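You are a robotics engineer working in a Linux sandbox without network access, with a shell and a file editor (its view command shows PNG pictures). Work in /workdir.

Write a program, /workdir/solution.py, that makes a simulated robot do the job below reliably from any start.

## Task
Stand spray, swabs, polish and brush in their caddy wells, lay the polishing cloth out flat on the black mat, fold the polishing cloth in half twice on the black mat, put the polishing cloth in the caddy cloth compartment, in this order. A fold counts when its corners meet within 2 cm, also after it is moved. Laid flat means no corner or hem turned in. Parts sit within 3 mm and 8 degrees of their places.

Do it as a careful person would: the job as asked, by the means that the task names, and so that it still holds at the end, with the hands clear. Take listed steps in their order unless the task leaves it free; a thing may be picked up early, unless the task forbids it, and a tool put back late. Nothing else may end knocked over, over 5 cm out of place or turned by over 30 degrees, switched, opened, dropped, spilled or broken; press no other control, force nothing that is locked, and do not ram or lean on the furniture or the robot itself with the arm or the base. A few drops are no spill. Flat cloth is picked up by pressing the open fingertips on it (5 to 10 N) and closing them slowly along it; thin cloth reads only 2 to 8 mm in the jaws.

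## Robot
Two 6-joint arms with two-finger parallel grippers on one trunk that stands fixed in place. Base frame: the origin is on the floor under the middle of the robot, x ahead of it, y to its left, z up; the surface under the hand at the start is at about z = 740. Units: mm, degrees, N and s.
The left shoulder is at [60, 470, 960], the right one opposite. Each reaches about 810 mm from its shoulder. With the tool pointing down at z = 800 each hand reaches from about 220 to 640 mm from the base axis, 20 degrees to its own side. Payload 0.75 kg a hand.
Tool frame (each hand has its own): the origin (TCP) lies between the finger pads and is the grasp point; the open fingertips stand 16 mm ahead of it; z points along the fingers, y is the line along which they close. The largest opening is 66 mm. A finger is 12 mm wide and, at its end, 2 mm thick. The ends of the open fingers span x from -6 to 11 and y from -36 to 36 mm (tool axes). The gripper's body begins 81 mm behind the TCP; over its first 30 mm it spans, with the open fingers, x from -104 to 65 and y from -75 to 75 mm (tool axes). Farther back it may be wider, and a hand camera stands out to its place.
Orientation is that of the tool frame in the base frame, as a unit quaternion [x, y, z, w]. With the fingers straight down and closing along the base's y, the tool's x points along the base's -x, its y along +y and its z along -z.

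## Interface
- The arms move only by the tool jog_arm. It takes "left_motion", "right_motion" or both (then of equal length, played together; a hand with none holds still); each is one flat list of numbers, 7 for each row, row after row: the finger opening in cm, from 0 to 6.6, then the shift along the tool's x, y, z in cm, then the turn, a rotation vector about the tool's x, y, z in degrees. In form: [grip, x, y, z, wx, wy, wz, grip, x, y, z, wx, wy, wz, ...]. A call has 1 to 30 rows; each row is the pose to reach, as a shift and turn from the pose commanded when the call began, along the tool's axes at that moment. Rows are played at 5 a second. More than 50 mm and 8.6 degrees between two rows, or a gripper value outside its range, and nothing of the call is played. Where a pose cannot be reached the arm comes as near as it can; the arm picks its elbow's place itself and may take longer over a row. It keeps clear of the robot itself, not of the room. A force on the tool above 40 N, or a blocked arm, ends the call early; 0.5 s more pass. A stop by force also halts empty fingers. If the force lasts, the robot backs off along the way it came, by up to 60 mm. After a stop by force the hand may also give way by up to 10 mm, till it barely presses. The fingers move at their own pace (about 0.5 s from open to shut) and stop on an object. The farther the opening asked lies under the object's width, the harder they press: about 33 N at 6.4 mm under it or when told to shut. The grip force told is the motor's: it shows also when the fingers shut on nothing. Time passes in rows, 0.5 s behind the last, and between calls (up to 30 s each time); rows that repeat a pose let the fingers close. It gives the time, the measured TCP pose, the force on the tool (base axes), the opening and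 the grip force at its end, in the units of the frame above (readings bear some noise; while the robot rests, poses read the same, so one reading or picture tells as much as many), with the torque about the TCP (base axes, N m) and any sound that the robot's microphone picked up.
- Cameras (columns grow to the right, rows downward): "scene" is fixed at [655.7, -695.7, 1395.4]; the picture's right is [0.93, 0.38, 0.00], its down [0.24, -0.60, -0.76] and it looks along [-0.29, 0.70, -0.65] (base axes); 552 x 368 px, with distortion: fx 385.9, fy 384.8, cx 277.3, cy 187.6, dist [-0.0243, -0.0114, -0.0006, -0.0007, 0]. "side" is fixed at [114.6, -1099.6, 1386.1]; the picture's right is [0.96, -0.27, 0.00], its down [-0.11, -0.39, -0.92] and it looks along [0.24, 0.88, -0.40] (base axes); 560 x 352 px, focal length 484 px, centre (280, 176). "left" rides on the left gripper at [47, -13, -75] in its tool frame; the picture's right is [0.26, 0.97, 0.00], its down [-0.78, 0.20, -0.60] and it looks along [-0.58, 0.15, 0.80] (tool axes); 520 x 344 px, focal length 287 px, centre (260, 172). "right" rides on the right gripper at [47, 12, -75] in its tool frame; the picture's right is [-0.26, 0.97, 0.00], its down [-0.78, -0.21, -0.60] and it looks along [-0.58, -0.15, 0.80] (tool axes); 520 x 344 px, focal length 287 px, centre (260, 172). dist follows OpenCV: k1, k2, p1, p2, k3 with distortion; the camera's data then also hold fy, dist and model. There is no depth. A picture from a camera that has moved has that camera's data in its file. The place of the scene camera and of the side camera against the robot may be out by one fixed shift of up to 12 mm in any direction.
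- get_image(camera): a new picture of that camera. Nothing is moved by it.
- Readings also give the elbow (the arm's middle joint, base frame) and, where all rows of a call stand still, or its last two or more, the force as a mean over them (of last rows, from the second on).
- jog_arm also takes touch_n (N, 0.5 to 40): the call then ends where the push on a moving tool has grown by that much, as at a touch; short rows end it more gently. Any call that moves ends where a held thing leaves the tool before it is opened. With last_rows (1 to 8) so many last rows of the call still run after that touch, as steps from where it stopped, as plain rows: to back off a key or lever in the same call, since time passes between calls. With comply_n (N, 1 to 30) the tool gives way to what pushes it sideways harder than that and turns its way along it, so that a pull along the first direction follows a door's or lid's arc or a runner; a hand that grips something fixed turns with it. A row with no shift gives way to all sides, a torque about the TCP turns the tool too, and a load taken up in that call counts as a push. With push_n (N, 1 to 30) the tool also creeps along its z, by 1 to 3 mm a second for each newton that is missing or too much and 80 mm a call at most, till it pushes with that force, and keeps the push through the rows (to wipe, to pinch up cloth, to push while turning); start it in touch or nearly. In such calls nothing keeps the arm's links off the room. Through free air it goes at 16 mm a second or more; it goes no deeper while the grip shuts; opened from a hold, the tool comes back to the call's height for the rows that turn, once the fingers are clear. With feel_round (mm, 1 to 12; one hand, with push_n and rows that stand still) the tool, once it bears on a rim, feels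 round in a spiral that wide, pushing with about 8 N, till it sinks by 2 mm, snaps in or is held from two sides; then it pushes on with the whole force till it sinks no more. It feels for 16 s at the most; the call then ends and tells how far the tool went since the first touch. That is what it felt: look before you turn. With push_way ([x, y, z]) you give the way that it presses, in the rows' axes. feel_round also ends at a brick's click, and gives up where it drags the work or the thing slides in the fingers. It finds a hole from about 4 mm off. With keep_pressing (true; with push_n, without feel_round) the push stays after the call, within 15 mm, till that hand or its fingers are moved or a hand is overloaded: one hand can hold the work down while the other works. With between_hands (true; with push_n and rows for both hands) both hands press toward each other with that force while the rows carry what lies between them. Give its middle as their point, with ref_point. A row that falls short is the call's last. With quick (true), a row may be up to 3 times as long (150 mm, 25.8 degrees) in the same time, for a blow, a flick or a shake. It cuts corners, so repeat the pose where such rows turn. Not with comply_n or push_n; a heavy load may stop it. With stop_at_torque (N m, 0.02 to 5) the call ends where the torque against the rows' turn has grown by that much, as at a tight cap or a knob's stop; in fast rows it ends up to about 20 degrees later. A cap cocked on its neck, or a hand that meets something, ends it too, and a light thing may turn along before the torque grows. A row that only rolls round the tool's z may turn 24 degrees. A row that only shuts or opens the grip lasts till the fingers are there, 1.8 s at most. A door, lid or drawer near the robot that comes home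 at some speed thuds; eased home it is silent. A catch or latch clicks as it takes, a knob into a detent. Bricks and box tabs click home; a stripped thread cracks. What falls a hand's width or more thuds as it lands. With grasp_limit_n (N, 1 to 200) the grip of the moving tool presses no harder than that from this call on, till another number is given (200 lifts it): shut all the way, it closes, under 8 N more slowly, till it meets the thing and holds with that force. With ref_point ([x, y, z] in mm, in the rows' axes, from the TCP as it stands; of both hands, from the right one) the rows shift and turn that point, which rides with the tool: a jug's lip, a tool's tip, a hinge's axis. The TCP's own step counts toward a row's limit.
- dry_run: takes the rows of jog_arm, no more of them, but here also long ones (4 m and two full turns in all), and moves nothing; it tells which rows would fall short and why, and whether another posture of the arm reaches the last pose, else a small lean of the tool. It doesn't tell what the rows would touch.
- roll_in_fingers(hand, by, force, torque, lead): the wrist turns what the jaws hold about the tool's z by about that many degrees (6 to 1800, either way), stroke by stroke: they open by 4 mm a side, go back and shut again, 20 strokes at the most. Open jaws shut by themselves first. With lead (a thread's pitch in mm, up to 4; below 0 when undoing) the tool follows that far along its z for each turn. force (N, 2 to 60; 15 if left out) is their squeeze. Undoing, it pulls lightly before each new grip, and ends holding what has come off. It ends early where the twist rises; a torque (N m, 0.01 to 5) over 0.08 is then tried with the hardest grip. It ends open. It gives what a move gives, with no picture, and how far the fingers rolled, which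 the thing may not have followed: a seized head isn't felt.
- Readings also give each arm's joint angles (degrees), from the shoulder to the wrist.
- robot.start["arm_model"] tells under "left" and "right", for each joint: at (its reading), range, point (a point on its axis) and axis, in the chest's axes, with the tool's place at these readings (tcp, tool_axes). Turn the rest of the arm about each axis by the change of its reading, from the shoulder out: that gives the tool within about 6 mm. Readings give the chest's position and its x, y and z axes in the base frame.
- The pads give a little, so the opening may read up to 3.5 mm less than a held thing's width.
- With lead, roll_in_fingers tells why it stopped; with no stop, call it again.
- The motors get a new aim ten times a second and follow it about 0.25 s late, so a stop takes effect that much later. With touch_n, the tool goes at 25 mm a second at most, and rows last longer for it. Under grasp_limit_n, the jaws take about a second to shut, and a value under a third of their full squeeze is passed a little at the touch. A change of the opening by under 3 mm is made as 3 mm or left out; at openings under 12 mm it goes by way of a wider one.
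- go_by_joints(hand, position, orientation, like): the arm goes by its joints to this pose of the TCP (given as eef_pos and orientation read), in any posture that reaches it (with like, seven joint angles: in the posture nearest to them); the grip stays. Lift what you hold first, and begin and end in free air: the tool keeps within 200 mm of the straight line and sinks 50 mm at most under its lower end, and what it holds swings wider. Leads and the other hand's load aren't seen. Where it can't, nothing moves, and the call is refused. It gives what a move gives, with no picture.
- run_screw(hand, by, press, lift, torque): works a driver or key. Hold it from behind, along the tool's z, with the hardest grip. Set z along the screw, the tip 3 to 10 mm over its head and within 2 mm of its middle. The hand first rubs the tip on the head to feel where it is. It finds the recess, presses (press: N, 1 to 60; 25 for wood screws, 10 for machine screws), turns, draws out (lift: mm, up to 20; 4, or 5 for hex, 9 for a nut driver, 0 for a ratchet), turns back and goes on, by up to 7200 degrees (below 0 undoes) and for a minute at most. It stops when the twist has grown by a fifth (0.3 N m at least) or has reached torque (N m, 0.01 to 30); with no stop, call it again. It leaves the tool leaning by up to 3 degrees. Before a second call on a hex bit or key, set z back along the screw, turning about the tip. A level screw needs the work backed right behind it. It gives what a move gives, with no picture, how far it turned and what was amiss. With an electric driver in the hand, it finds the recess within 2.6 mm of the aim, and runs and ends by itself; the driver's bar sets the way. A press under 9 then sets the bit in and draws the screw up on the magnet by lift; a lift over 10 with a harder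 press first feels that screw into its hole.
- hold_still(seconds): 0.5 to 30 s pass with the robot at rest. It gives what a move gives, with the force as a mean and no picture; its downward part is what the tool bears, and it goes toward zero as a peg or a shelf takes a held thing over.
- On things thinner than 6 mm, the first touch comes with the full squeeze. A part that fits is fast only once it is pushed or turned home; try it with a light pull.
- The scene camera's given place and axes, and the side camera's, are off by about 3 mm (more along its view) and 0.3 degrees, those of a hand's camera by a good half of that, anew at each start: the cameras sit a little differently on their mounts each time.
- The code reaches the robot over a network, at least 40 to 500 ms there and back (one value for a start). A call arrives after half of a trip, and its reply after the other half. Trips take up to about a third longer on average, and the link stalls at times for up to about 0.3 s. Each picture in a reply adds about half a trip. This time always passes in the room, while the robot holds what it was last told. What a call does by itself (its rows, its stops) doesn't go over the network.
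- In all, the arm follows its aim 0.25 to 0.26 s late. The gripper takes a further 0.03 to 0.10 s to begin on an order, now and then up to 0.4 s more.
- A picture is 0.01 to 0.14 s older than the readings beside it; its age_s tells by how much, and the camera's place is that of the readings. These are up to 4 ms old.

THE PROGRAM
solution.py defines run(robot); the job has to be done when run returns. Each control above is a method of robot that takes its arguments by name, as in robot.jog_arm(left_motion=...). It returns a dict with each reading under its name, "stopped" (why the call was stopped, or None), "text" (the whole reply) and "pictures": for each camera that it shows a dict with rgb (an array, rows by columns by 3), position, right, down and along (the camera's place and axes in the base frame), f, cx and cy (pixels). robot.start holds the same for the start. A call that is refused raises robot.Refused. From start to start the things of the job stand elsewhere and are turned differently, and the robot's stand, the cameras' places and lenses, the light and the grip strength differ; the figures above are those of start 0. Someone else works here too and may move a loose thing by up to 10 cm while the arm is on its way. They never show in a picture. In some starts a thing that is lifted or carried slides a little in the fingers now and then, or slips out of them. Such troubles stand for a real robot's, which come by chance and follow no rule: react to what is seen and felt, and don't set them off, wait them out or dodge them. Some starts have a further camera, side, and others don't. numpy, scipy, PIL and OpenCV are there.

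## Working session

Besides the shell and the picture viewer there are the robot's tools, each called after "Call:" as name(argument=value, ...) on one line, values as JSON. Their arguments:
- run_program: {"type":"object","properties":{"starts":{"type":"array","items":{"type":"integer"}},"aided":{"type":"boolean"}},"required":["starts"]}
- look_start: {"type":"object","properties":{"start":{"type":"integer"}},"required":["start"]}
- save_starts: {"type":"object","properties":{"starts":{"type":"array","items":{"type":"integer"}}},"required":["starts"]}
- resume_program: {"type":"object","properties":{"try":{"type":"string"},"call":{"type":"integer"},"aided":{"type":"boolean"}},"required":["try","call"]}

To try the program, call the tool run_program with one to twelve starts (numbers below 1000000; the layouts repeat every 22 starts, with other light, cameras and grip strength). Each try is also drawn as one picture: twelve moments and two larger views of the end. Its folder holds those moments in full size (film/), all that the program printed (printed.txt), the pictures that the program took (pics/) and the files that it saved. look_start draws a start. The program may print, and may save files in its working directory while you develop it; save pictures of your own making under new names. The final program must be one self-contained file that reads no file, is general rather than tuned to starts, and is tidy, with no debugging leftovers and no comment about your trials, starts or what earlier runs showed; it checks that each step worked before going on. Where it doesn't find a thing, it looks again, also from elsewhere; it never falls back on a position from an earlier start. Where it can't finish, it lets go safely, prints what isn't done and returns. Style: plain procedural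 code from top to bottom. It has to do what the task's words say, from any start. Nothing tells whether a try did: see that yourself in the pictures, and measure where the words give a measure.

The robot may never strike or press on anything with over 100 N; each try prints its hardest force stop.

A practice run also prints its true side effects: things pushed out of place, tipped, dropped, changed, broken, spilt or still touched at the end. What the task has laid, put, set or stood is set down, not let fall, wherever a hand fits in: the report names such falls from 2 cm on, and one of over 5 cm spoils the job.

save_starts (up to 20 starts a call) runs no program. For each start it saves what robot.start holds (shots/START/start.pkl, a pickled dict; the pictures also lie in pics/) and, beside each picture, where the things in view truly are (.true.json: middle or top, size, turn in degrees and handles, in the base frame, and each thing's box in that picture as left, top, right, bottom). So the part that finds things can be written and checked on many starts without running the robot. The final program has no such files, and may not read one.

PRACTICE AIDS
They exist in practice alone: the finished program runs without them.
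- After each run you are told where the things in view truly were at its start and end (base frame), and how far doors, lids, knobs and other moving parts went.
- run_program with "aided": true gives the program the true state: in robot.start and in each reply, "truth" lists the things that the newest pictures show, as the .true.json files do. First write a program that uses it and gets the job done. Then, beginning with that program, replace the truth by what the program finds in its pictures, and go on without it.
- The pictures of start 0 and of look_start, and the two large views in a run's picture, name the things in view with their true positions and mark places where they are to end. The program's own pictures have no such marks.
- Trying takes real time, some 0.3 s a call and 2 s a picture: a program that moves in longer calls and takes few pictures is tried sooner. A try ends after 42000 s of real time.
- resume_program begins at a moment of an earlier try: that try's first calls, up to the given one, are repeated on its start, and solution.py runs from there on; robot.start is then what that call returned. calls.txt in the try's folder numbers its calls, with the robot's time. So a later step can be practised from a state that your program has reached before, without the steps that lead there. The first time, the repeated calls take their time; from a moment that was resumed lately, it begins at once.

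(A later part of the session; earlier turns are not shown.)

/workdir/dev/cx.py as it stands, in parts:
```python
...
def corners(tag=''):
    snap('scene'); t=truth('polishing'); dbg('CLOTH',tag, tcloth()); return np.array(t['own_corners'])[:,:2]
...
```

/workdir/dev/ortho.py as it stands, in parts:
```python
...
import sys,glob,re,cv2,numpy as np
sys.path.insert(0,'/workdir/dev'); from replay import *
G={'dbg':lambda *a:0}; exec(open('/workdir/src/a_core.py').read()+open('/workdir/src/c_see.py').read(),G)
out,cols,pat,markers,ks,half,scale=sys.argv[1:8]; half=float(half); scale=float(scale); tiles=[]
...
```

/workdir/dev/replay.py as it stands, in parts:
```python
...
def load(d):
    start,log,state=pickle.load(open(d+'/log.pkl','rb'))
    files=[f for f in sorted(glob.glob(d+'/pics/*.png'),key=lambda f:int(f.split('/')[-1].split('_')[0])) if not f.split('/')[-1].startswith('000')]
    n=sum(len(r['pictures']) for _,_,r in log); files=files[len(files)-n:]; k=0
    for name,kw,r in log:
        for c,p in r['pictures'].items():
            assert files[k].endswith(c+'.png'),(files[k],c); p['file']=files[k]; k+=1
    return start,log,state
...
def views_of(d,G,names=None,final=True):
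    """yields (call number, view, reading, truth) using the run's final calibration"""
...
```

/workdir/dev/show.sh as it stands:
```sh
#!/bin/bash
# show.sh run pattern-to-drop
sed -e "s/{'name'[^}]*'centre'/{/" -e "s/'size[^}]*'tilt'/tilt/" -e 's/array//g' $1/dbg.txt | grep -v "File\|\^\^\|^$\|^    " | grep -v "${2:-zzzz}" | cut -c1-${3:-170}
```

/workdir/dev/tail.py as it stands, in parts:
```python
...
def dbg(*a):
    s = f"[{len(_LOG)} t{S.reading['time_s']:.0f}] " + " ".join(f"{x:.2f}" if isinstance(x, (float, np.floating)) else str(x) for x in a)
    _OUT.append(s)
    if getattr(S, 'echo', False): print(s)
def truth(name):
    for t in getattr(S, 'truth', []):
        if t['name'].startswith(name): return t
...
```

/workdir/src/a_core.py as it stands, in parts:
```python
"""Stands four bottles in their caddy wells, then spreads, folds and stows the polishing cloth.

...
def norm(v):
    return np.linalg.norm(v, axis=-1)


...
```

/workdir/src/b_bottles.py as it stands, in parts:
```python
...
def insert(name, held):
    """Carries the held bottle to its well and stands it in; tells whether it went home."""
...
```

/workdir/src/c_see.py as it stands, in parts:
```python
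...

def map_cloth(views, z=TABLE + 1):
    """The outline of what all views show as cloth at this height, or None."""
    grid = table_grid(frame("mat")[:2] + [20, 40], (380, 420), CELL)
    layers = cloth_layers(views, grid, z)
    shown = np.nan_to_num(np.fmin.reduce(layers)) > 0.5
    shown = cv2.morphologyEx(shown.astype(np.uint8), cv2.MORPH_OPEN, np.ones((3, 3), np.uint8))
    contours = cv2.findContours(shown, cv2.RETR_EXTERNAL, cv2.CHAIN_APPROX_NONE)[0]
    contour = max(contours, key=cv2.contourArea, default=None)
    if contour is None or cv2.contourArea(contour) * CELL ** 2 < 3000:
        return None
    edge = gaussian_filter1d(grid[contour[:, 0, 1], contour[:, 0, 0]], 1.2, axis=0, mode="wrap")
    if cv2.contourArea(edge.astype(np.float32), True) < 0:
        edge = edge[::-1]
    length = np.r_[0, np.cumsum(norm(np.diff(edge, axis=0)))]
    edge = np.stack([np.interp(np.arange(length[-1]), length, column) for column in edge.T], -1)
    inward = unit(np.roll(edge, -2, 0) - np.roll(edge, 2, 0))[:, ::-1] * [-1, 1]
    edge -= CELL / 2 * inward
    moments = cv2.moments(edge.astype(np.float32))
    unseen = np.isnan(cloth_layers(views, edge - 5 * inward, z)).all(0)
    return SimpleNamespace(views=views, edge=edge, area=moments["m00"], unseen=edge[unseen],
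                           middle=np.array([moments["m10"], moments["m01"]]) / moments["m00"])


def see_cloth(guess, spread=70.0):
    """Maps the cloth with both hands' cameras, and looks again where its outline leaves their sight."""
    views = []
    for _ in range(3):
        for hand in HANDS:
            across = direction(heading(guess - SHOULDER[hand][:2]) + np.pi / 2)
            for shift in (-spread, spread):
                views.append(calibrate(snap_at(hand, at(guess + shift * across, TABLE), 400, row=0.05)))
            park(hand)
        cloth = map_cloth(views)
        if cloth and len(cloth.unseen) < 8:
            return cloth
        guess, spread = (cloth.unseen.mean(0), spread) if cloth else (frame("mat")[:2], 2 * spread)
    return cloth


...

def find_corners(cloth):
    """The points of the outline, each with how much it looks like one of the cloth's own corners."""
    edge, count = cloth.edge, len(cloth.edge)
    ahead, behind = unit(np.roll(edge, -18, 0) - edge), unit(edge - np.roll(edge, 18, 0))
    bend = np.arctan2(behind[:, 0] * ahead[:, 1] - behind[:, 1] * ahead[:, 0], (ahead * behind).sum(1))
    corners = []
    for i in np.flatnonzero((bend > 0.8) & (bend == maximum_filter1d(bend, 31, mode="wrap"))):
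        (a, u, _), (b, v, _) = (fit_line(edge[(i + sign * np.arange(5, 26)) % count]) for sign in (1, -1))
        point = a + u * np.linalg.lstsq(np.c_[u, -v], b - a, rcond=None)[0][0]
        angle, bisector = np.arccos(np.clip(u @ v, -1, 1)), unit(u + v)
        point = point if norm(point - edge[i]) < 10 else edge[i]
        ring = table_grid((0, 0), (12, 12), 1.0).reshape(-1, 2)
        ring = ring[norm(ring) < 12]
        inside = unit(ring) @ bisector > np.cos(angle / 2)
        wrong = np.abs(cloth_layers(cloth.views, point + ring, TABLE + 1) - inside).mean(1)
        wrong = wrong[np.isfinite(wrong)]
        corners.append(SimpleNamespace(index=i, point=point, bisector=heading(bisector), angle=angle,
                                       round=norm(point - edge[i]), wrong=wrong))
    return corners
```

View /workdir/view/a.png

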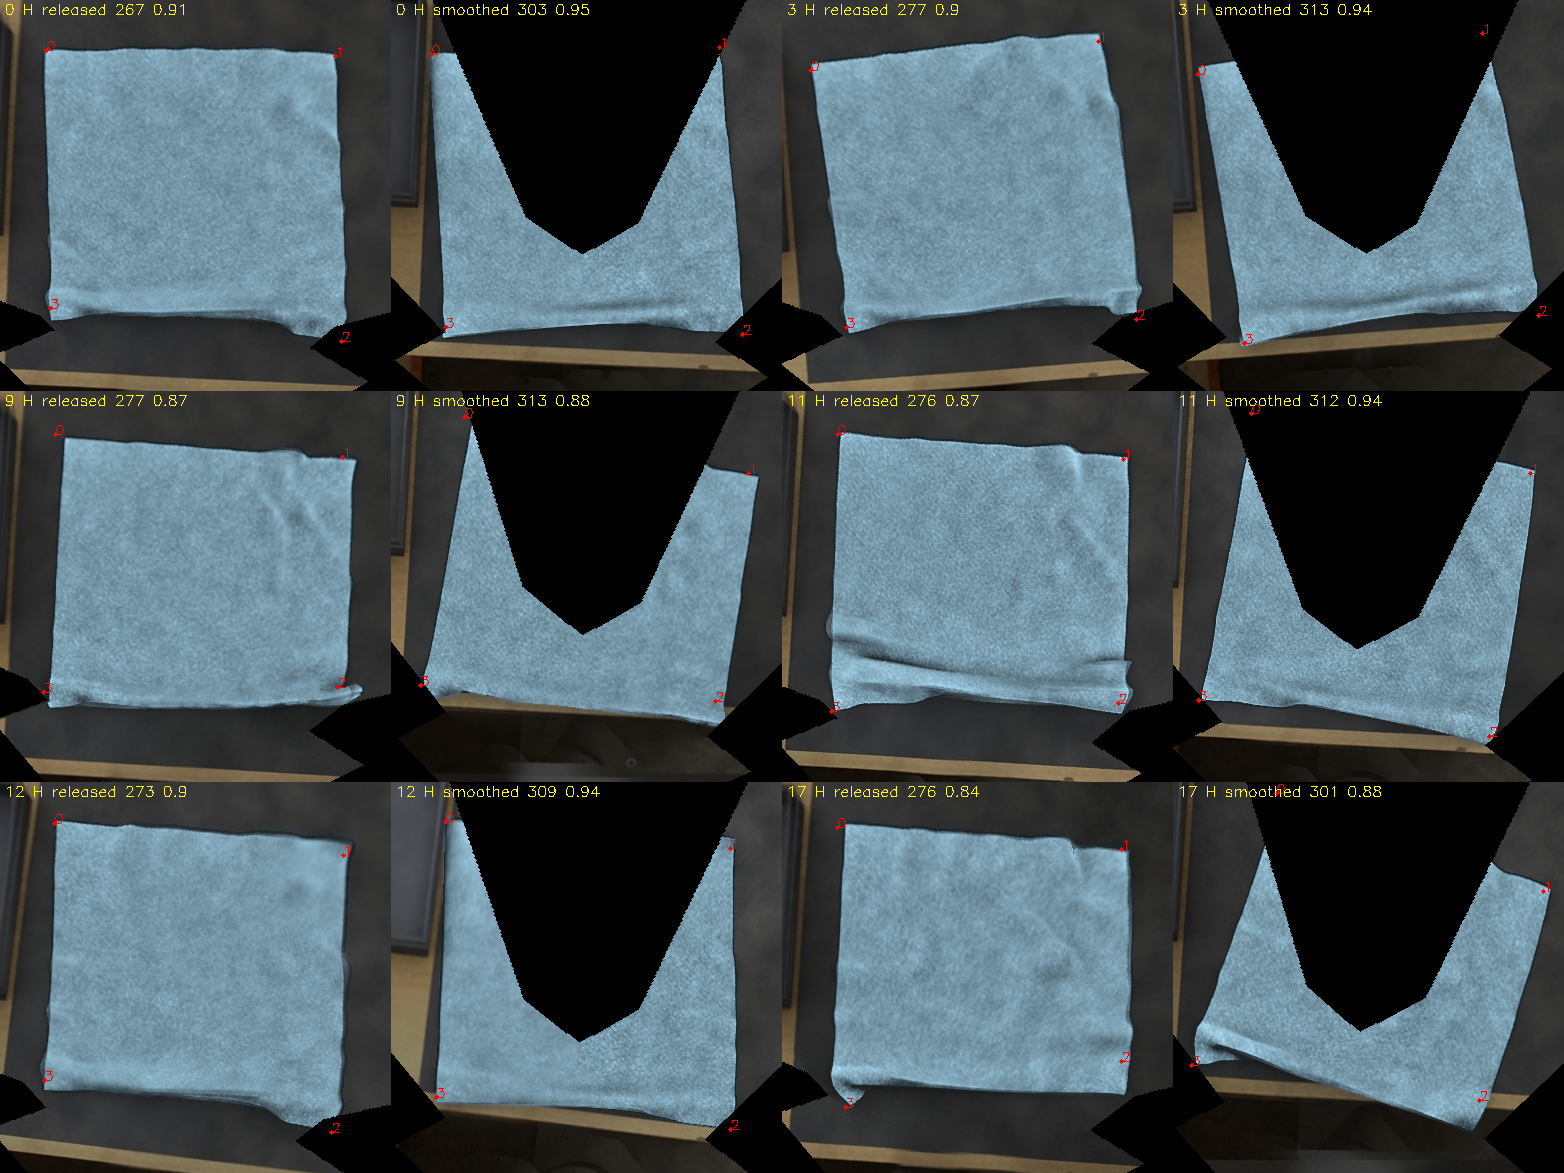

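```bash
cd /workdir
for d in 015_start3 015_start5 015_start9 015_start17 013_start17 013_start9; do echo $d; grep -h "MISMATCH\|shut" runs/$d/dbg.txt | sed -n '/fold1/,$p' | cut -c1-110; done
cat > dev/t_drift.py <<'EOF'
import sys,glob,numpy as np,pickle
G={'dbg':lambda *a:0}; exec(open('/workdir/src/a_core.py').read(),G)
from scipy.spatial.transform import Rotation as R
rows=[]
for d in glob.glob('/workdir/runs/015*'):
    log=pickle.load(open(d+'/log.pkl','rb'))[1]; prev=None; pk={}
    for n,kw,r in log:
        if n=='jog_arm' and 'push_n' in kw and 'feel_round' not in kw:
            h='left' if 'left_motion' in kw else 'right'
            if pk.get(h)!='push':
                tip=lambda r:np.array(r[h+'_eef_pos'])+16*R.from_quat(r[h+'_orientation']).as_matrix()[:,2]
                o=tip(prev)-G['SHOULDER'][h]; dd=G['to_frame'](np.r_[tip(prev)[:2],G['heading'](o)],tip(r))
                rows.append((np.hypot(*o[:2]),kw['push_n'],dd[0],dd[1],tip(r)[2]-tip(prev)[2]))
            pk[h]='push'
        elif n=='jog_arm':
            for h in ('left','right'):
                if h+'_motion' in kw: pk[h]=''
        if 'left_eef_pos' in r: prev=r
rows=np.array(rows); np.set_printoptions(precision=1,suppress=True)
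for lo,hi in ((200,380),(380,450),(450,520),(520,570),(570,700)):
    m=(rows[:,0]>lo)&(rows[:,0]<hi)
    if m.any(): print(lo,hi,m.sum(),rows[m,1:].mean(0),rows[m,1:].std(0))
EOF
python3 dev/t_drift.py; python3 - <<'EOF'
import json,glob
for s in range(0,22,3):
    t=json.load(open(f'/workdir/shots/{s}/pics/000_scene.true.json')); t=t if isinstance(t,list) else t['things']
    print(s,[{k:v for k,v in a.items() if k not in('box','name')} for a in t if a['name'].startswith('polishing')])
EOF
```

```text
015_start3
[373 t524] MISMATCH fold1 0-3 [-22.  30.] 1-2 [31. 46.] 0-1 [-49. 281.] 3-2 [  4. 297.]
[398 t569] shut right 4.80 stopped in row 23 (right hand): the held thing left the tool; the commanded pose is
[399 t572] shut right 3.00 None
[405 t578] MISMATCH hang 0-3 [-3.  2.] 1-2 [ 9. 49.] 0-1 [-40.   8.] 3-2 [-28.  55.]
[415 t599] MISMATCH fold2 0-3 [ 1. -7.] 1-2 [-65.  -8.] 0-1 [ 24. -34.] 3-2 [-42. -35.]
[435 t639] shut left 4.00 None
[438 t642] MISMATCH pinched3 0-3 [ 0. -6.] 1-2 [-65.   2.] 0-1 [ 21. -38.] 3-2 [-44. -30.]
[440 t645] MISMATCH hang 0-3 [ 11. -10.] 1-2 [-41.  20.] 0-1 [  6. -25.] 3-2 [-46.   5.]
[452 t669] MISMATCH end 0-3 [11. -6.] 1-2 [-60.  25.] 0-1 [ 41. -42.] 3-2 [-30. -11.]
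015_start5
[361 t465] MISMATCH fold1 0-3 [ 9. 33.] 1-2 [39. 27.] 0-1 [ -7. 289.] 3-2 [ 23. 283.]
[387 t504] shut right 8.60 None
[389 t509] shut right 6.00 stopped in row 13 (right hand): the held thing left the tool; the commanded pose is
[390 t512] shut right 2.80 None
[396 t518] MISMATCH hang 0-3 [2. 8.] 1-2 [ 23. -30.] 0-1 [-18.  86.] 3-2 [ 3. 48.]
[406 t537] MISMATCH fold2 0-3 [ 20. -15.] 1-2 [ 0. 29.] 0-1 [-36. -61.] 3-2 [-56. -17.]
[426 t573] shut left 3.70 None
[429 t575] MISMATCH pinched3 0-3 [ 17. -17.] 1-2 [-18.  47.] 0-1 [-21. -72.] 3-2 [-56.  -8.]
[431 t578] MISMATCH hang 0-3 [-13.   3.] 1-2 [18. 45.] 0-1 [-68. -77.] 3-2 [-37. -35.]
[443 t602] MISMATCH end 0-3 [10.  4.] 1-2 [15. 45.] 0-1 [-28. -74.] 3-2 [-23. -33.]
015_start9
[372 t612] MISMATCH fold1 0-3 [ -4. -23.] 1-2 [-71. -13.] 0-1 [ 52. 284.] 3-2 [-15. 294.]
[397 t660] shut right 3.90 None
[403 t667] MISMATCH hang 0-3 [ 7. -3.] 1-2 [-39. -15.] 0-1 [43. 50.] 3-2 [-3. 38.]
[413 t689] MISMATCH fold2 0-3 [-28.  12.] 1-2 [  3. -50.] 0-1 [-43.  41.] 3-2 [-12. -21.]
[436 t731] MISMATCH pinched3 0-3 [-33.   3.] 1-2 [ -2. -51.] 0-1 [-36.  38.] 3-2 [ -5. -16.]
[438 t735] MISMATCH hang 0-3 [-23.   4.] 1-2 [ 36. -50.] 0-1 [-53.  36.] 3-2 [  6. -18.]
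[450 t763] MISMATCH end 0-3 [-28.  -3.] 1-2 [ -2. -52.] 0-1 [-36.  33.] 3-2 [-10. -16.]
015_start17
[362 t520] MISMATCH fold1 0-3 [ 18. -38.] 1-2 [-55.  11.] 0-1 [ 50. 245.] 3-2 [-23. 294.]
[387 t558] shut right 7.30 stopped in row 23 (right hand): the held thing left the tool; the commanded pose is
[388 t562] shut right 3.20 None
[394 t567] MISMATCH hang 0-3 [-13.  51.] 1-2 [-15. -48.] 0-1 [-13.  89.] 3-2 [-15. -10.]
[404 t587] MISMATCH fold2 0-3 [-32.  -2.] 1-2 [ 33. -16.] 0-1 [-86. -36.] 3-2 [-21. -50.]
[427 t617] MISMATCH pinched3 0-3 [-31.  -1.] 1-2 [ 26. -22.] 0-1 [-78. -30.] 3-2 [-21. -51.]
[429 t620] MISMATCH hang 0-3 [-42.  10.] 1-2 [ -8. -45.] 0-1 [-73.  39.] 3-2 [-39. -16.]
[441 t644] MISMATCH end 0-3 [-48.  -8.] 1-2 [  6. -46.] 0-1 [-75.  30.] 3-2 [-21.  -8.]
013_start17
[311 t387] MISMATCH fold1 0-3 [6. 4.] 1-2 [ 3. 10.] 0-1 [ 13. 288.] 3-2 [ 10. 294.]
[329 t414] MISMATCH hang 0-3 [9. 5.] 1-2 [ 3. -1.] 0-1 [26. 53.] 3-2 [20. 47.]
[332 t421] MISMATCH laid 0-3 [5. 4.] 1-2 [  2. -13.] 0-1 [7. 2.] 3-2 [  4. -15.]
[337 t428] MISMATCH fold2 0-3 [5. 4.] 1-2 [  2. -14.] 0-1 [7. 4.] 3-2 [  4. -14.]
013_start9
[329 t511] MISMATCH fold1 0-3 [-4.  7.] 1-2 [-10.  13.] 0-1 [  0. 289.] 3-2 [ -6. 295.]
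[347 t545] MISMATCH hang 0-3 [ 13. -73.] 1-2 [-9. 75.] 0-1 [-12.  47.] 3-2 [-34. 195.]
[350 t554] MISMATCH laid 0-3 [ 53. -81.] 1-2 [ 23. 116.] 0-1 [-26.  20.] 3-2 [-56. 217.]
[355 t561] MISMATCH fold2 0-3 [ 51. -71.] 1-2 [ 22. 122.] 0-1 [-30.  19.] 3-2 [-59. 212.]
200 380 17 [ 5.6  2.2 -0.5 -2. ] [1.3 1.8 1.3 1.2]
380 450 27 [ 6.4  3.5 -0.  -3.3] [1.3 2.4 0.9 3.1]
450 520 52 [ 5.8  3.3  0.6 -3. ] [1.2 2.4 1.5 3.2]
520 570 31 [ 6.4  4.5 -1.1 -3.4] [0.8 1.9 1.7 3.5]
570 700 12 [ 5.   3.6  0.6 -3.9] [1.2 2.8 2.6 3.9]
0 [{'centre': [544.0, -66.0, 756.0], 'corners': [[427.0, -58.0, 741.0], [523.0, -189.0, 763.0], [621.0, -171.0, 745.0], [584.0, 60.0, 755.0]], 'top_z': 789.0, 'own_corners': [[564.0, 45.0, 741.0], [556.0, -48.0, 741.0], [621.0, -171.0, 745.0], [433.0, -35.0, 741.0]], 'lies_open': 0.31}]
3 [{'centre': [533.0, -57.0, 752.0], 'corners': [[425.0, -104.0, 743.0], [524.0, -190.0, 753.0], [672.0, -137.0, 741.0], [491.0, 72.0, 753.0]], 'top_z': 785.0, 'own_corners': [[483.0, 46.0, 741.0], [538.0, -20.0, 741.0], [672.0, -137.0, 741.0], [425.0, -104.0, 743.0]], 'lies_open': 0.38}]
6 [{'centre': [568.0, -113.0, 754.0], 'corners': [[455.0, -142.0, 741.0], [544.0, -242.0, 770.0], [677.0, -224.0, 741.0], [555.0, 19.0, 750.0]], 'top_z': 786.0, 'own_corners': [[542.0, -11.0, 741.0], [581.0, -83.0, 741.0], [677.0, -224.0, 741.0], [455.0, -142.0, 741.0]], 'lies_open': 0.35}]
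9 [{'centre': [576.0, -143.0, 752.0], 'corners': [[455.0, -129.0, 741.0], [504.0, -257.0, 766.0], [633.0, -312.0, 741.0], [606.0, -17.0, 753.0]], 'top_z': 783.0, 'own_corners': [[578.0, -27.0, 741.0], [567.0, -126.0, 741.0], [633.0, -312.0, 741.0], [455.0, -129.0, 741.0]], 'lies_open': 0.4}]
12 [{'centre': [467.0, -124.0, 755.0], 'corners': [[351.0, -170.0, 741.0], [514.0, -255.0, 764.0], [580.0, -206.0, 741.0], [456.0, 8.0, 753.0]], 'top_z': 783.0, 'own_corners': [[441.0, -15.0, 741.0], [472.0, -101.0, 741.0], [580.0, -206.0, 741.0], [351.0, -170.0, 741.0]], 'lies_open': 0.32}]
15 [{'centre': [505.0, -55.0, 755.0], 'corners': [[403.0, -117.0, 741.0], [507.0, -180.0, 770.0], [636.0, -148.0, 741.0], [463.0, 71.0, 753.0]], 'top_z': 792.0, 'own_corners': [[452.0, 45.0, 741.0], [514.0, -38.0, 741.0], [636.0, -148.0, 741.0], [403.0, -117.0, 741.0]], 'lies_open': 0.33}]
18 [{'centre': [571.0, -34.0, 754.0], 'corners': [[459.0, -45.0, 744.0], [534.0, -157.0, 768.0], [673.0, -156.0, 741.0], [567.0, 99.0, 754.0]], 'top_z': 786.0, 'own_corners': [[547.0, 79.0, 741.0], [579.0, -8.0, 741.0], [673.0, -156.0, 741.0], [459.0, -45.0, 744.0]], 'lies_open': 0.36}]
21 [{'centre': [503.0, -136.0, 754.0], 'corners': [[517.0, -10.0, 744.0], [436.0, -245.0, 777.0], [555.0, -286.0, 741.0], [555.0, -39.0, 746.0]], 'top_z': 783.0, 'own_corners': [[493.0, -38.0, 741.0], [475.0, -125.0, 741.0], [555.0, -286.0, 741.0], [419.0, -130.0, 741.0]], 'lies_open': 0.32}]
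```

```bash
cd /workdir
cat > dev/t_corner.py <<'EOF'
import sys,glob,re,cv2,numpy as np,pickle,os
sys.path.insert(0,'/workdir/dev'); from replay import *
G={'dbg':lambda *a:0}; exec(open('/workdir/src/a_core.py').read()+open('/workdir/src/c_see.py').read(),G)
np.set_printoptions(precision=2,suppress=True,linewidth=200)
out=[]
for d in sorted(glob.glob('/workdir/runs/015_start*'),key=lambda d:int(d.split('start')[-1])):
    text=open(d+'/dbg.txt').read(); ms=[int(m[1]) for m in re.finditer(r'\[(\d+) t\d+\] CLOTH  ',text)][:3]
    if not ms: continue
    V=list(views_of(d,G,('left','right')))
    for n in ms:
        vs=[v for v in V if v[0]>n][:4]; t=next(v[3]['polishing cloth'] for v in vs if 'polishing cloth' in v[3])
        for v in vs: G['S'].reading=v[2]; G['calibrate'](v[1])
        cl=G['map_cloth']([v[1] for v in vs]); tc=np.array(t['own_corners']); cs=G['find_corners'](cl)
        for c in cs:
            e=np.linalg.norm(tc[:,:2]-c.point,axis=1); c.k=e.argmin() if e.min()<16 else -1; c.err=tc[e.argmin(),:2]-c.point
        out.append((d.split('start')[-1],n,t['lies_open'],cl.edge,cl.area,len(cl.unseen),tc,[vars(c) for c in cs]))
pickle.dump(out,open('/workdir/view/corners.pkl','wb'))
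tiles=[]
for s,n,lo,edge,area,un,tc,cs in out:
    if lo>0.8: print(s,lo,round(area/9e4,2),[c['err'] for c in cs if c['k']>=0]); continue
    im=np.zeros((300,300,3),np.uint8); c0=edge.mean(0); P=lambda p:np.int32(150-(np.asarray(p)[...,:2]-c0)[...,::-1]*0.72)
    cv2.fillPoly(im,[P(edge)],(120,80,40))
    for i,p in enumerate(tc): cv2.circle(im,tuple(map(int,P(p))),3,(0,0,255),-1)
    for c in cs: cv2.putText(im,f"{np.degrees(c['angle']):.0f} {c['round']:.0f} {100*c['wrong'].mean():.0f}",tuple(map(int,np.clip(P(c['point'])-[25,3],10,225+np.array([0,70])))),0,0.42,(0,255,0) if c['k']>=0 else (0,255,255),1)
    cv2.putText(im,f'{s} {lo} {area/9e4:.2f} u{un}',(2,12),0,0.42,(255,255,255),1); tiles.append(im)
tiles+=[tiles[0]*0]*(-len(tiles)%6); cv2.imwrite('/workdir/view/a.png',np.vstack([np.hstack(tiles[i:i+6]) for i in range(0,len(tiles),6)]))
EOF
python3 dev/t_corner.py | sed 's/array//g' | head -20
```

```text
0 0.91 0.9 [([-5.39, -0.03]), ([-3.4 , -3.24]), ([13.96, -1.35])]
2 0.98 0.97 [([-2.58,  5.94]), ([-1.94,  7.16]), ([-2.81,  2.46]), ([-0.62,  1.25])]
3 0.9 0.9 [([-6.01,  0.19]), ([-9.06,  2.83]), ([-8.43, -2.  ]), ([8.52, 0.91])]
5 0.89 0.9 [([-5.86,  2.88]), ([-9.53,  2.08]), ([-6.66, -2.51]), ([-0.41, -9.92])]
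9 0.87 0.86 [([-0.02, 14.03]), ([-0.26,  6.4 ])]
11 0.87 0.86 [([13.11,  6.47]), ([-6.09,  5.6 ]), ([-3.74,  2.27]), ([2.1 , 2.58])]
12 0.9 0.9 [([-8.76,  7.19]), ([-4.66,  0.74]), ([12.08, -2.54])]
16 0.93 0.92 [([-0.61,  1.66]), ([-1.16, -6.37]), ([-3.05, -3.85]), ([ 0.95, -1.97])]
17 0.84 0.85 [([-6.29,  9.68]), ([-6.53,  5.77]), ([0.92, 6.75])]/workdir/dev/t_corner.py:24: RuntimeWarning: Mean of empty slice.
  for c in cs: cv2.putText(im,f"{np.degrees(c['angle']):.0f} {c['round']:.0f} {100*c['wrong'].mean():.0f}",tuple(map(int,np.clip(P(c['point'])-[25,3],10,225+np.array([0,70])))),0,0.42,(0,255,0) if c['k']>=0 else (0,255,255),1)
numpy/_core/_methods.py:144: RuntimeWarning: invalid value encountered in divide
  ret = ret.dtype.type(ret / rcount)
```

View /workdir/view/a.png

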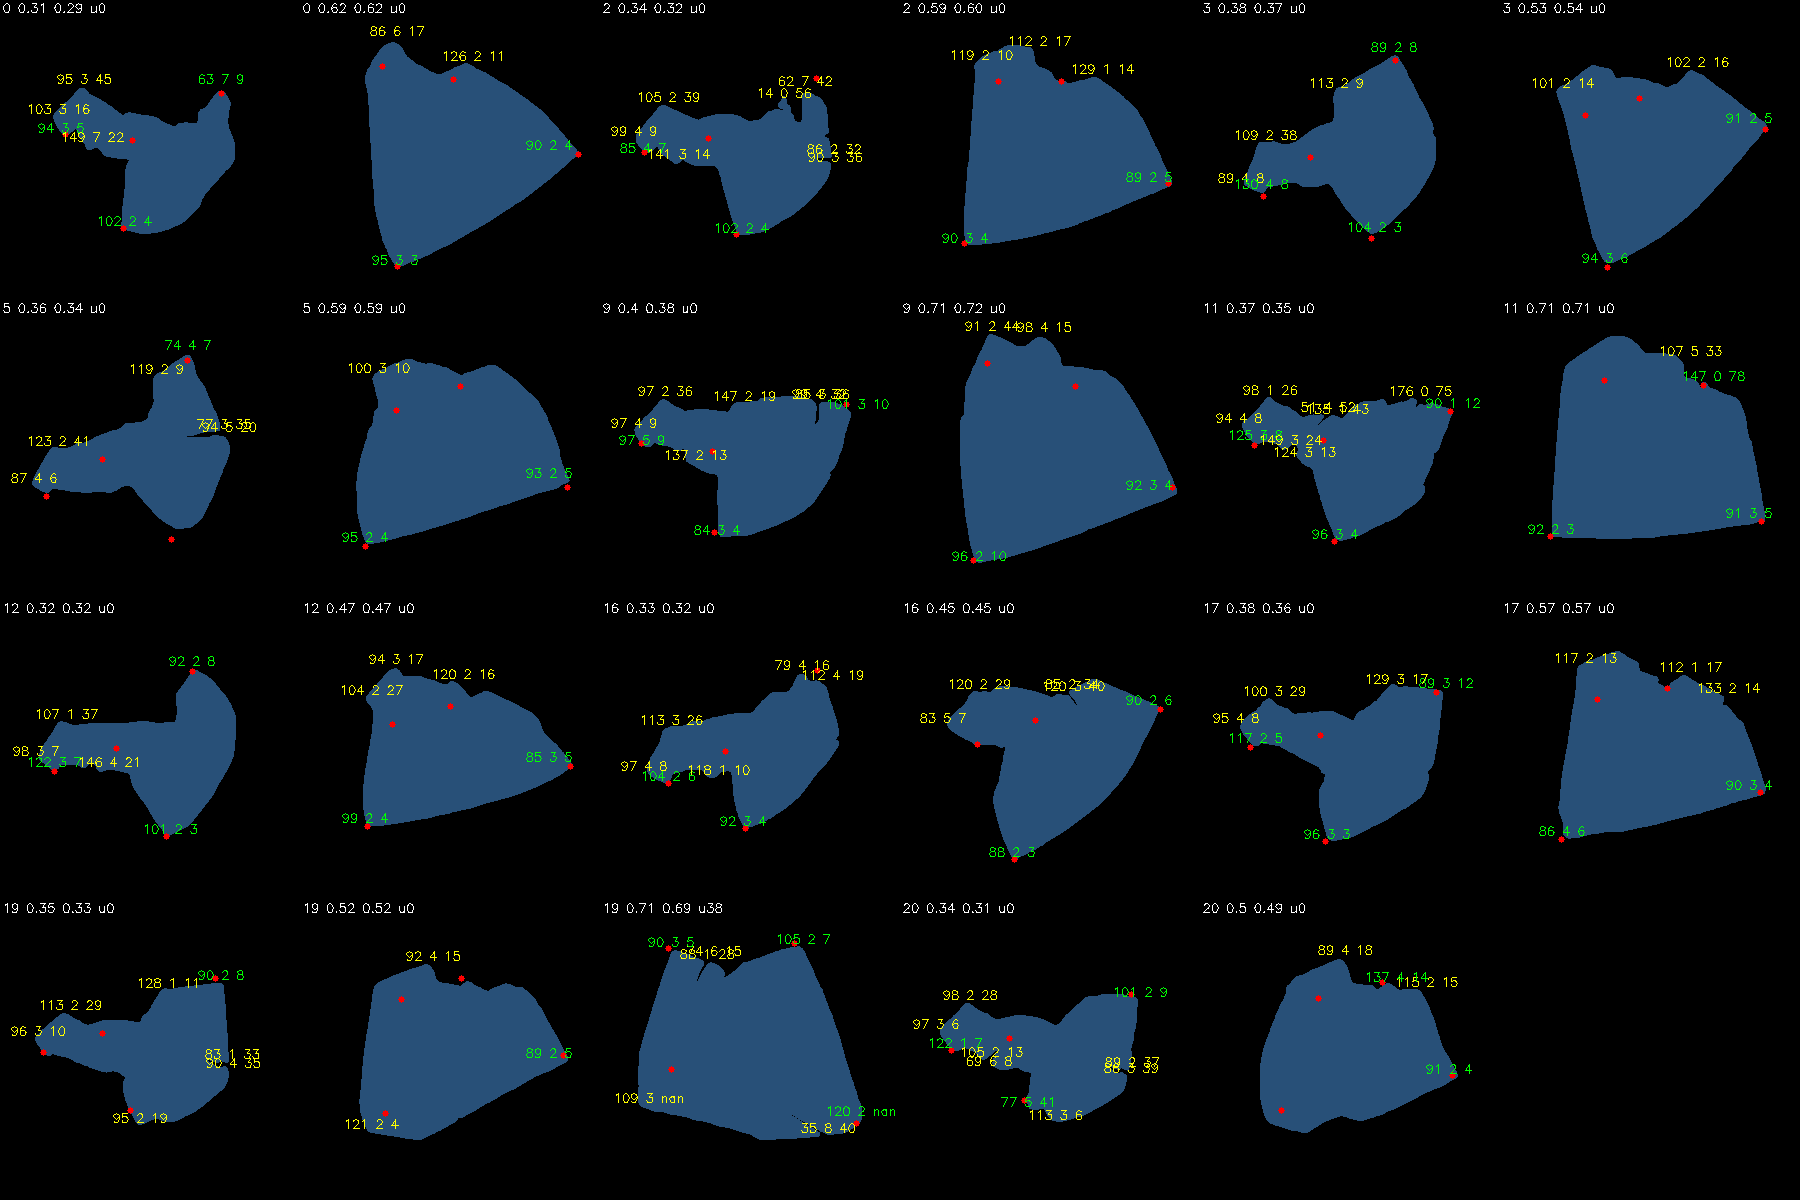

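View /workdir/start0/pics/000_scene.png

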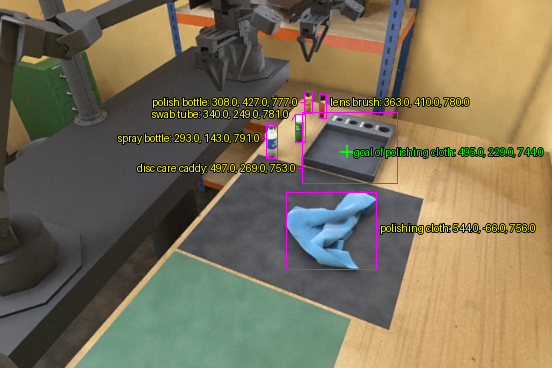

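```bash
cd /workdir
python3 - <<'EOF'
import pickle,numpy as np
s=pickle.load(open('/workdir/shots/0/start.pkl','rb'))
m=s['arm_model']['left']; print([ (j['range']) for j in (m['joints'] if isinstance(m,dict) and 'joints' in m else m.values() if isinstance(m,dict) else m) if isinstance(j,dict) and 'range' in j])
log=pickle.load(open('/workdir/runs/017_start2/log.pkl','rb'))[1]
for i,(n,kw,r) in enumerate(log[:42]):
    if n=='jog_arm': print(i,'push' if 'push_n' in kw else '',[k[0] for k in kw if 'motion' in k],r['left_wrist_force'][2],r['right_wrist_force'][2],r['left_eef_pos'][2],r['right_eef_pos'][2],[l for l in r['text'].split('\n') if 'push' in l or 'crept' in l][:1])
G={'dbg':lambda *a:0}; exec(open('/workdir/src/a_core.py').read()+open('/workdir/src/c_hands.py').read(),G)
for d in range(520,740,20):
    l=G['least_lean']('left',np.array([60.+d,470,740]),0.); print(d,None if l is None else round(np.degrees(l)),end='; ')
print()
import json
for k in range(22):
    t=json.load(open(f'/workdir/shots/{k}/pics/000_scene.true.json')); t=t if isinstance(t,list) else t['things']
    print([(int(a['centre'][0]),int(a['centre'][1]),int(a.get('turn',a.get('yaw',0))+90)) for a in t if a['name']=='black mat'][0],end=' ')
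EOF
```

```text
[]
1  ['l', 'r'] 0.8 2.8 798.2 801.4 []
2  ['l', 'r'] -1.5 3.5 788.9 796.1 []
3  ['l', 'r'] -3.3 2.7 778.4 787.1 []
4  ['l', 'r'] -4.5 2.6 777.0 779.7 []
5  ['l', 'r'] -0.6 3.3 777.0 772.9 []
6  ['l', 'r'] 2.3 3.5 777.1 766.3 []
7  ['l', 'r'] 3.3 2.5 764.3 758.6 []
9 push ['l'] 10.0 2.6 756.3 758.5 []
11 push ['l'] 8.3 3.5 756.1 758.5 []
14 push ['l'] 10.3 3.4 755.9 758.5 []
17 push ['l'] 8.3 3.7 756.0 758.5 []
20 push ['l'] 9.6 3.0 756.0 758.5 []
24 push ['r'] 9.5 11.0 755.9 756.6 []
26 push ['r'] 10.1 10.6 755.9 756.8 []
29 push ['r'] 10.3 8.2 756.0 756.8 []
32 push ['r'] 10.1 10.0 756.0 756.6 []
35 push ['r'] 10.2 9.9 756.0 756.6 []
38  ['l', 'r'] -5.4 -5.0 757.8 769.8 []
39  ['l', 'r'] -5.3 -5.8 777.3 783.5 []
520 0; 540 0; 560 0; 580 0; 600 8; 620 12; 640 20; 660 24; 680 32; 700 40; 720 None; Traceback (most recent call last):
  File "<stdin>", line 14, in <module>
KeyError: 'centre'
```

```bash
cd /workdir && python3 - <<'EOF'
import pickle,json
s=pickle.load(open('/workdir/shots/0/start.pkl','rb'))
print(str(s['arm_model']['left'])[:1100])
t=json.load(open(f'/workdir/shots/0/pics/000_scene.true.json')); t=t if isinstance(t,list) else t['things']
print([a for a in t if a['name']=='black mat'])
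for k in range(22):
    t=json.load(open(f'/workdir/shots/{k}/pics/000_scene.true.json')); t=t if isinstance(t,list) else t['things']
    a=[a for a in t if a['name']=='black mat'][0]; print(k,[int(v) for v in a['top'][:2]],int([v for kk,v in a.items() if 'turn' in kk or 'yaw' in kk][0]+90),end='; ')
EOF
```

```text
{'at': [33.86, 2.71, 0.0, 95.75, 0.02, 82.9, 33.69], 'range': [[-175.0, 175.0], [-104.0, 70.0], [0.0, 0.0], [2.0, 178.0], [-175.0, 175.0], [-105.0, 126.0], [-175.0, 175.0]], 'point': [[60.0, 470.0, -48.1], [60.0, 470.0, 0.0], [60.0, 470.0, 0.0], [121.2, 429.0, 296.8], [285.5, 318.7, 267.4], [367.6, 263.6, 252.7], [365.5, 265.0, 148.0]], 'axis': [[0.0, 0.0, -1.0], [0.5571, 0.8304, 0.0], [0.0, 0.0, 0.0], [0.5571, 0.8304, 0.0], [-0.8214, 0.5511, 0.1471], [0.5571, 0.8305, -0.0004], [0.0199, -0.0128, 0.9997]], 'slides': [False, False, False, False, False, False, False], 'tcp': [363.7, 266.2, 53.0], 'tool_axes': [[-0.9998, 0.0019, 0.0191], [0.0021, 0.9999, 0.0128], [-0.0191, 0.0128, -0.9997]]}
[{'name': 'black mat', 'top': [479.0, -76.0, 740.0], 'size': [396.0, 470.0], 'yaw': -93.0}]
0 [479, -76] -3; 1 [494, -73] -4; 2 [496, -123] -6; 3 [498, -31] 5; 4 [486, -12] 7; 5 [413, -41] -2; 6 [498, -100] -4; 7 [487, -75] -2; 8 [491, -1] -3; 9 [474, -100] -3; 10 [438, -108] -6; 11 [471, -85] -3; 12 [471, -124] -7; 13 [480, -79] 0; 14 [483, -109] -3; 15 [483, -83] 0; 16 [504, -48] 3; 17 [475, -112] -3; 18 [486, -63] 0; 19 [463, -87] -5; 20 [488, -94] -2; 21 [486, -85] -4; 
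```

```bash
cd /workdir && dev/show.sh runs/015_start1 'search\|sight' 200 | sed -n 3,14p; grep -h blocked runs/013*/dbg.txt runs/015*/dbg.txt runs/010*/dbg.txt | cut -c1-80; python3 - <<'EOF'
import pickle,numpy as np,re
d='/workdir/runs/015_start1'; log=pickle.load(open(d+'/log.pkl','rb'))[1]; n=int(re.search(r'\[(\d+) t\d+\] blocked',open(d+'/dbg.txt').read())[1])
for i in range(n-14,n+1):
    nm,kw,r=log[i]
    if nm=='jog_arm': print(i+1,np.round(np.array(kw['left_motion'][-6:-3])*10,1),r['left_eef_pos'],r['left_wrist_force'])
EOF
```

```text
[45 t56] grip spray 29.20 [ 0.6 -0.1 -0.7] 32.60
[50 t62] held spray [ 0.8  0.2 65.2] [ -1.5  -0.8 -57. ] 0.96 1 [0, 24, 14] off [ 4.4  0.1 30.8] {: [601.0, 365.0, 849.0], tilt: 1, 'foot_top_z': [798.0, 901.0]}
[55 t65] held spray [ 0.8  0.1 65.4] [ -1.5  -0.7 -57. ] 0.96 1 [0, 18, 9] off [-1.4 -1.2 12.7] {: [596.0, 364.0, 831.0], tilt: 0, 'foot_top_z': [780.0, 882.0]}
[60 t70] held spray [ 1.1  0.2 64.6] [ -1.5  -0.7 -57. ] 0.96 1 [0, 15, 4] off [-3.3  0.2  5.3] {: [594.0, 366.0, 824.0], tilt: 1, 'foot_top_z': [772.0, 875.0]}
[62 t72] blocked [ 2.6  0.4 11.4] [-6.6, 0.3, 0.5]
[63 t72]    REPLY None ['the left tool went since the first touch: [-1.6, 0.3, -2.3]']
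[63 t90] sunk [ 4.6  0.2 -3.5] [-1.9, 1.2, 8.3]
[65 t92] held spray [-9.4  1.4 62.4] [  6.9  -0.8 -56.6] 0.81 13 [0, 13, 11] off [ 0.5 -3.2  8.1] {: [587.0, 362.0, 826.0], tilt: 7, 'foot_top_z': [773.0, 878.0]}
[66 t92] held spray [-11.4   1.4  62.2] [  8.   -0.7 -56.4] 0.75 1 [0, 13, 12] off [ 2.3 -3.5  8.4] {: [587.0, 362.0, 826.0], tilt: 7, 'foot_top_z': [773.0, 878.0]}
[69 t96] held spray [-13.5   2.7  62.4] [  8.9  -1.6 -56.3] 0.83 1 [0, 9, 11] off [ 2.6 -1.3  3.9] {: [593.0, 362.0, 822.0], tilt: 3, 'foot_top_z': [771.0, 874.0]}
[75 t102] blocked [ 0.7 -0.7 -3. ] [8.5, -1.5, 10.9]
[76 t102]    REPLY None ['the left tool went since the first touch: [-2.0, -0.3, -1.8]']
[65 t83] blocked [ 0.4  0.  -4.6] [4.2, 0.5, 1.5]
[140 t152] blocked [ 2.2  0.1 -9.4] [1.0, 0.6, 2.4]
[180 t195] blocked [ -0.3   0.5 -10.5] [1.3, -0.5, 3.5]
[62 t91] blocked [-0.2 -1.1 -7.1] [10.2, -2.8, -0.9]
[146 t205] blocked [ 1.7 -0.3  0. ] [-0.6, 0.0, 15.7]
[186 t274] blocked [ 3.8 -0.9 -1.4] [-1.1, 1.0, 18.9]
[64 t68] blocked [ 1.8  0.6 -1.8] [3.2, -1.0, 1.4]
[148 t155] blocked [3.4 1.1 0.7] [1.4, 0.4, 16.0]
[64 t69] blocked [ 0.8 -0.  -2.6] [2.0, 0.5, 2.2]
[106 t114] blocked [  0.3   0.1 -10.7] [1.5, -1.0, 4.2]
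[188 t196] blocked [ -0.8   0.1 -18.5] [-9.9, 3.1, 2.3]
[67 t66] blocked [ 0.7 -0.8 -8.9] [0.8, 0.1, 2.6]
[148 t139] blocked [ 1.9  0.1 -9.7] [1.2, -1.7, 3.1]
[67 t78] blocked [ 0.4 -0.1 -9.6] [1.7, -0.4, 3.3]
[68 t92] blocked [-0.6  0.  -8.4] [-9.8, 2.2, 1.6]
[63 t82] blocked [ 0.6 -0.2 -2.6] [8.5, -1.2, -0.7]
[145 t193] blocked [ 0.6  0.2 -1.2] [-1.2, 0.1, 17.8]
[62 t72] blocked [ 2.6  0.4 11.4] [-6.6, 0.3, 0.5]
[75 t102] blocked [ 0.7 -0.7 -3. ] [8.5, -1.5, 10.9]
[82 t124] blocked [ 0.5 -2.6 11.1] [11.3, -3.3, -0.7]
[149 t145] blocked [ 3.  -1.  -7.9] [2.6, -0.3, 2.7]
[67 t96] blocked [ 0.1 -0.7 -5. ] [3.1, -0.3, 0.4]
[150 t208] blocked [ 1.2 -0.4  0.6] [-0.7, 0.5, 17.0]
[190 t264] blocked [ 1.6 -0.7 -8.9] [-2.4, 0.0, 5.6]
[66 t70] blocked [ 0.5  0.3 -4.5] [5.9, -1.0, 5.6]
[149 t167] blocked [-0.5  0.6 -3.1] [3.0, -1.9, 3.0]
[65 t71] blocked [ 0.1  0.5 -2. ] [4.5, 0.0, 0.6]
[106 t116] blocked [ 0.6 -0.9 -9.1] [0.7, -0.6, 2.8]
[64 t72] blocked [ 1.4 -0.6 -2.7] [12.9, -3.7, 6.2]
[148 t160] blocked [  0.2   1.1 -10.1] [2.3, -1.5, 2.9]
[150 t168] blocked [ 2.3  0.2 -7.9] [2.3, -0.1, 3.2]
[106 t106] blocked [ 5.5 -0.4 -0.9] [8.9, 0.0, 14.8]
[65 t89] blocked [-0.4  0.1 -3.5] [1.3, 0.2, 2.3]
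[106 t158] blocked [ 0.3 -0.6 -8.4] [1.3, -0.8, 3.1]
[61 t63] blocked [ 2.2 -1.4  6.4] [7.6, -1.9, -1.4]
[78 t93] blocked [-0.7  0.6 -9.9] [1.8, 0.1, 2.5]
[61 t64] blocked [ 0.7 -0.7 -3.1] [6.8, -0.8, 1.6]
[68 t69] blocked [ 1.3 -1.3  0.9] [2.5, -0.7, 3.0]
[109 t112] blocked [-0.1 -0.5 -9.6] [-0.8, -0.5, 2.3]
[69 t75] blocked [ 1.7 -1.4 -3.1] [5.0, -2.0, 9.2]
[62 t68] blocked [ 1.4 -1.1  3.1] [4.5, -0.9, 0.9]
[186 t194] blocked [  1.7   0.3 -10. ] [2.5, 0.4, 3.8]
[62 t70] blocked [ 1.2  0.3 -0.6] [6.5, -0.2, 0.3]
[102 t139] blocked [-1.1 -0.3 -9.5] [-6.6, 2.3, 3.1]
[135 t201] blocked [ 2.  -0.8 -0.1] [5.3, -1.6, 12.1]
[69 t69] blocked [-0.  -0.4 -3.6] [6.9, -1.2, 0.3]
[62 t69] blocked [ 0.4  0.8 -6.4] [6.8, 0.3, -0.2]
[117 t140] blocked [ -0.6   0.6 -14.5] [-4.0, 1.0, 3.5]
[272 t306] blocked [-0.2 -0.4 -8.7] [0.5, 0.0, 3.2]
49 [ 0.2 -0.   5.1] [603.1, 364.7, 861.6] [2.1, -0.7, 2.6]
51 [4.3 0.1 5.1] [595.3, 364.7, 841.7] [16.2, -3.3, -4.1]
52 [-1.8  0.5 -3.7] [594.9, 364.7, 843.2] [4.2, -1.0, -5.4]
53 [-1.9  0.6  1.5] [595.8, 364.5, 843.8] [3.0, -2.0, -4.3]
54 [-1.2  0.6  0.9] [597.2, 364.1, 843.8] [4.9, -1.9, -4.2]
56 [-0.2  0.9  2.7] [599.6, 363.6, 842.1] [16.4, -4.5, -2.6]
57 [1.6 1.  3.8] [598.1, 364.6, 838.2] [16.5, -4.1, -2.8]
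58 [0.5 0.5 3.2] [596.3, 365.1, 835.2] [15.5, -2.9, -3.1]
59 [-0.9  0.3  1. ] [595.2, 365.4, 835.9] [-4.9, 0.1, -3.1]
61 [-2.1  0.2  1.3] [599.1, 364.7, 841.5] [-10.2, 0.6, -1.1]
62 [0.8 0.3 3. ] [600.7, 365.7, 842.0] [-6.6, 0.3, 0.5]
63 [-0. -0. -0.] [602.6, 365.5, 827.2] [-1.9, 1.2, 8.3]
```

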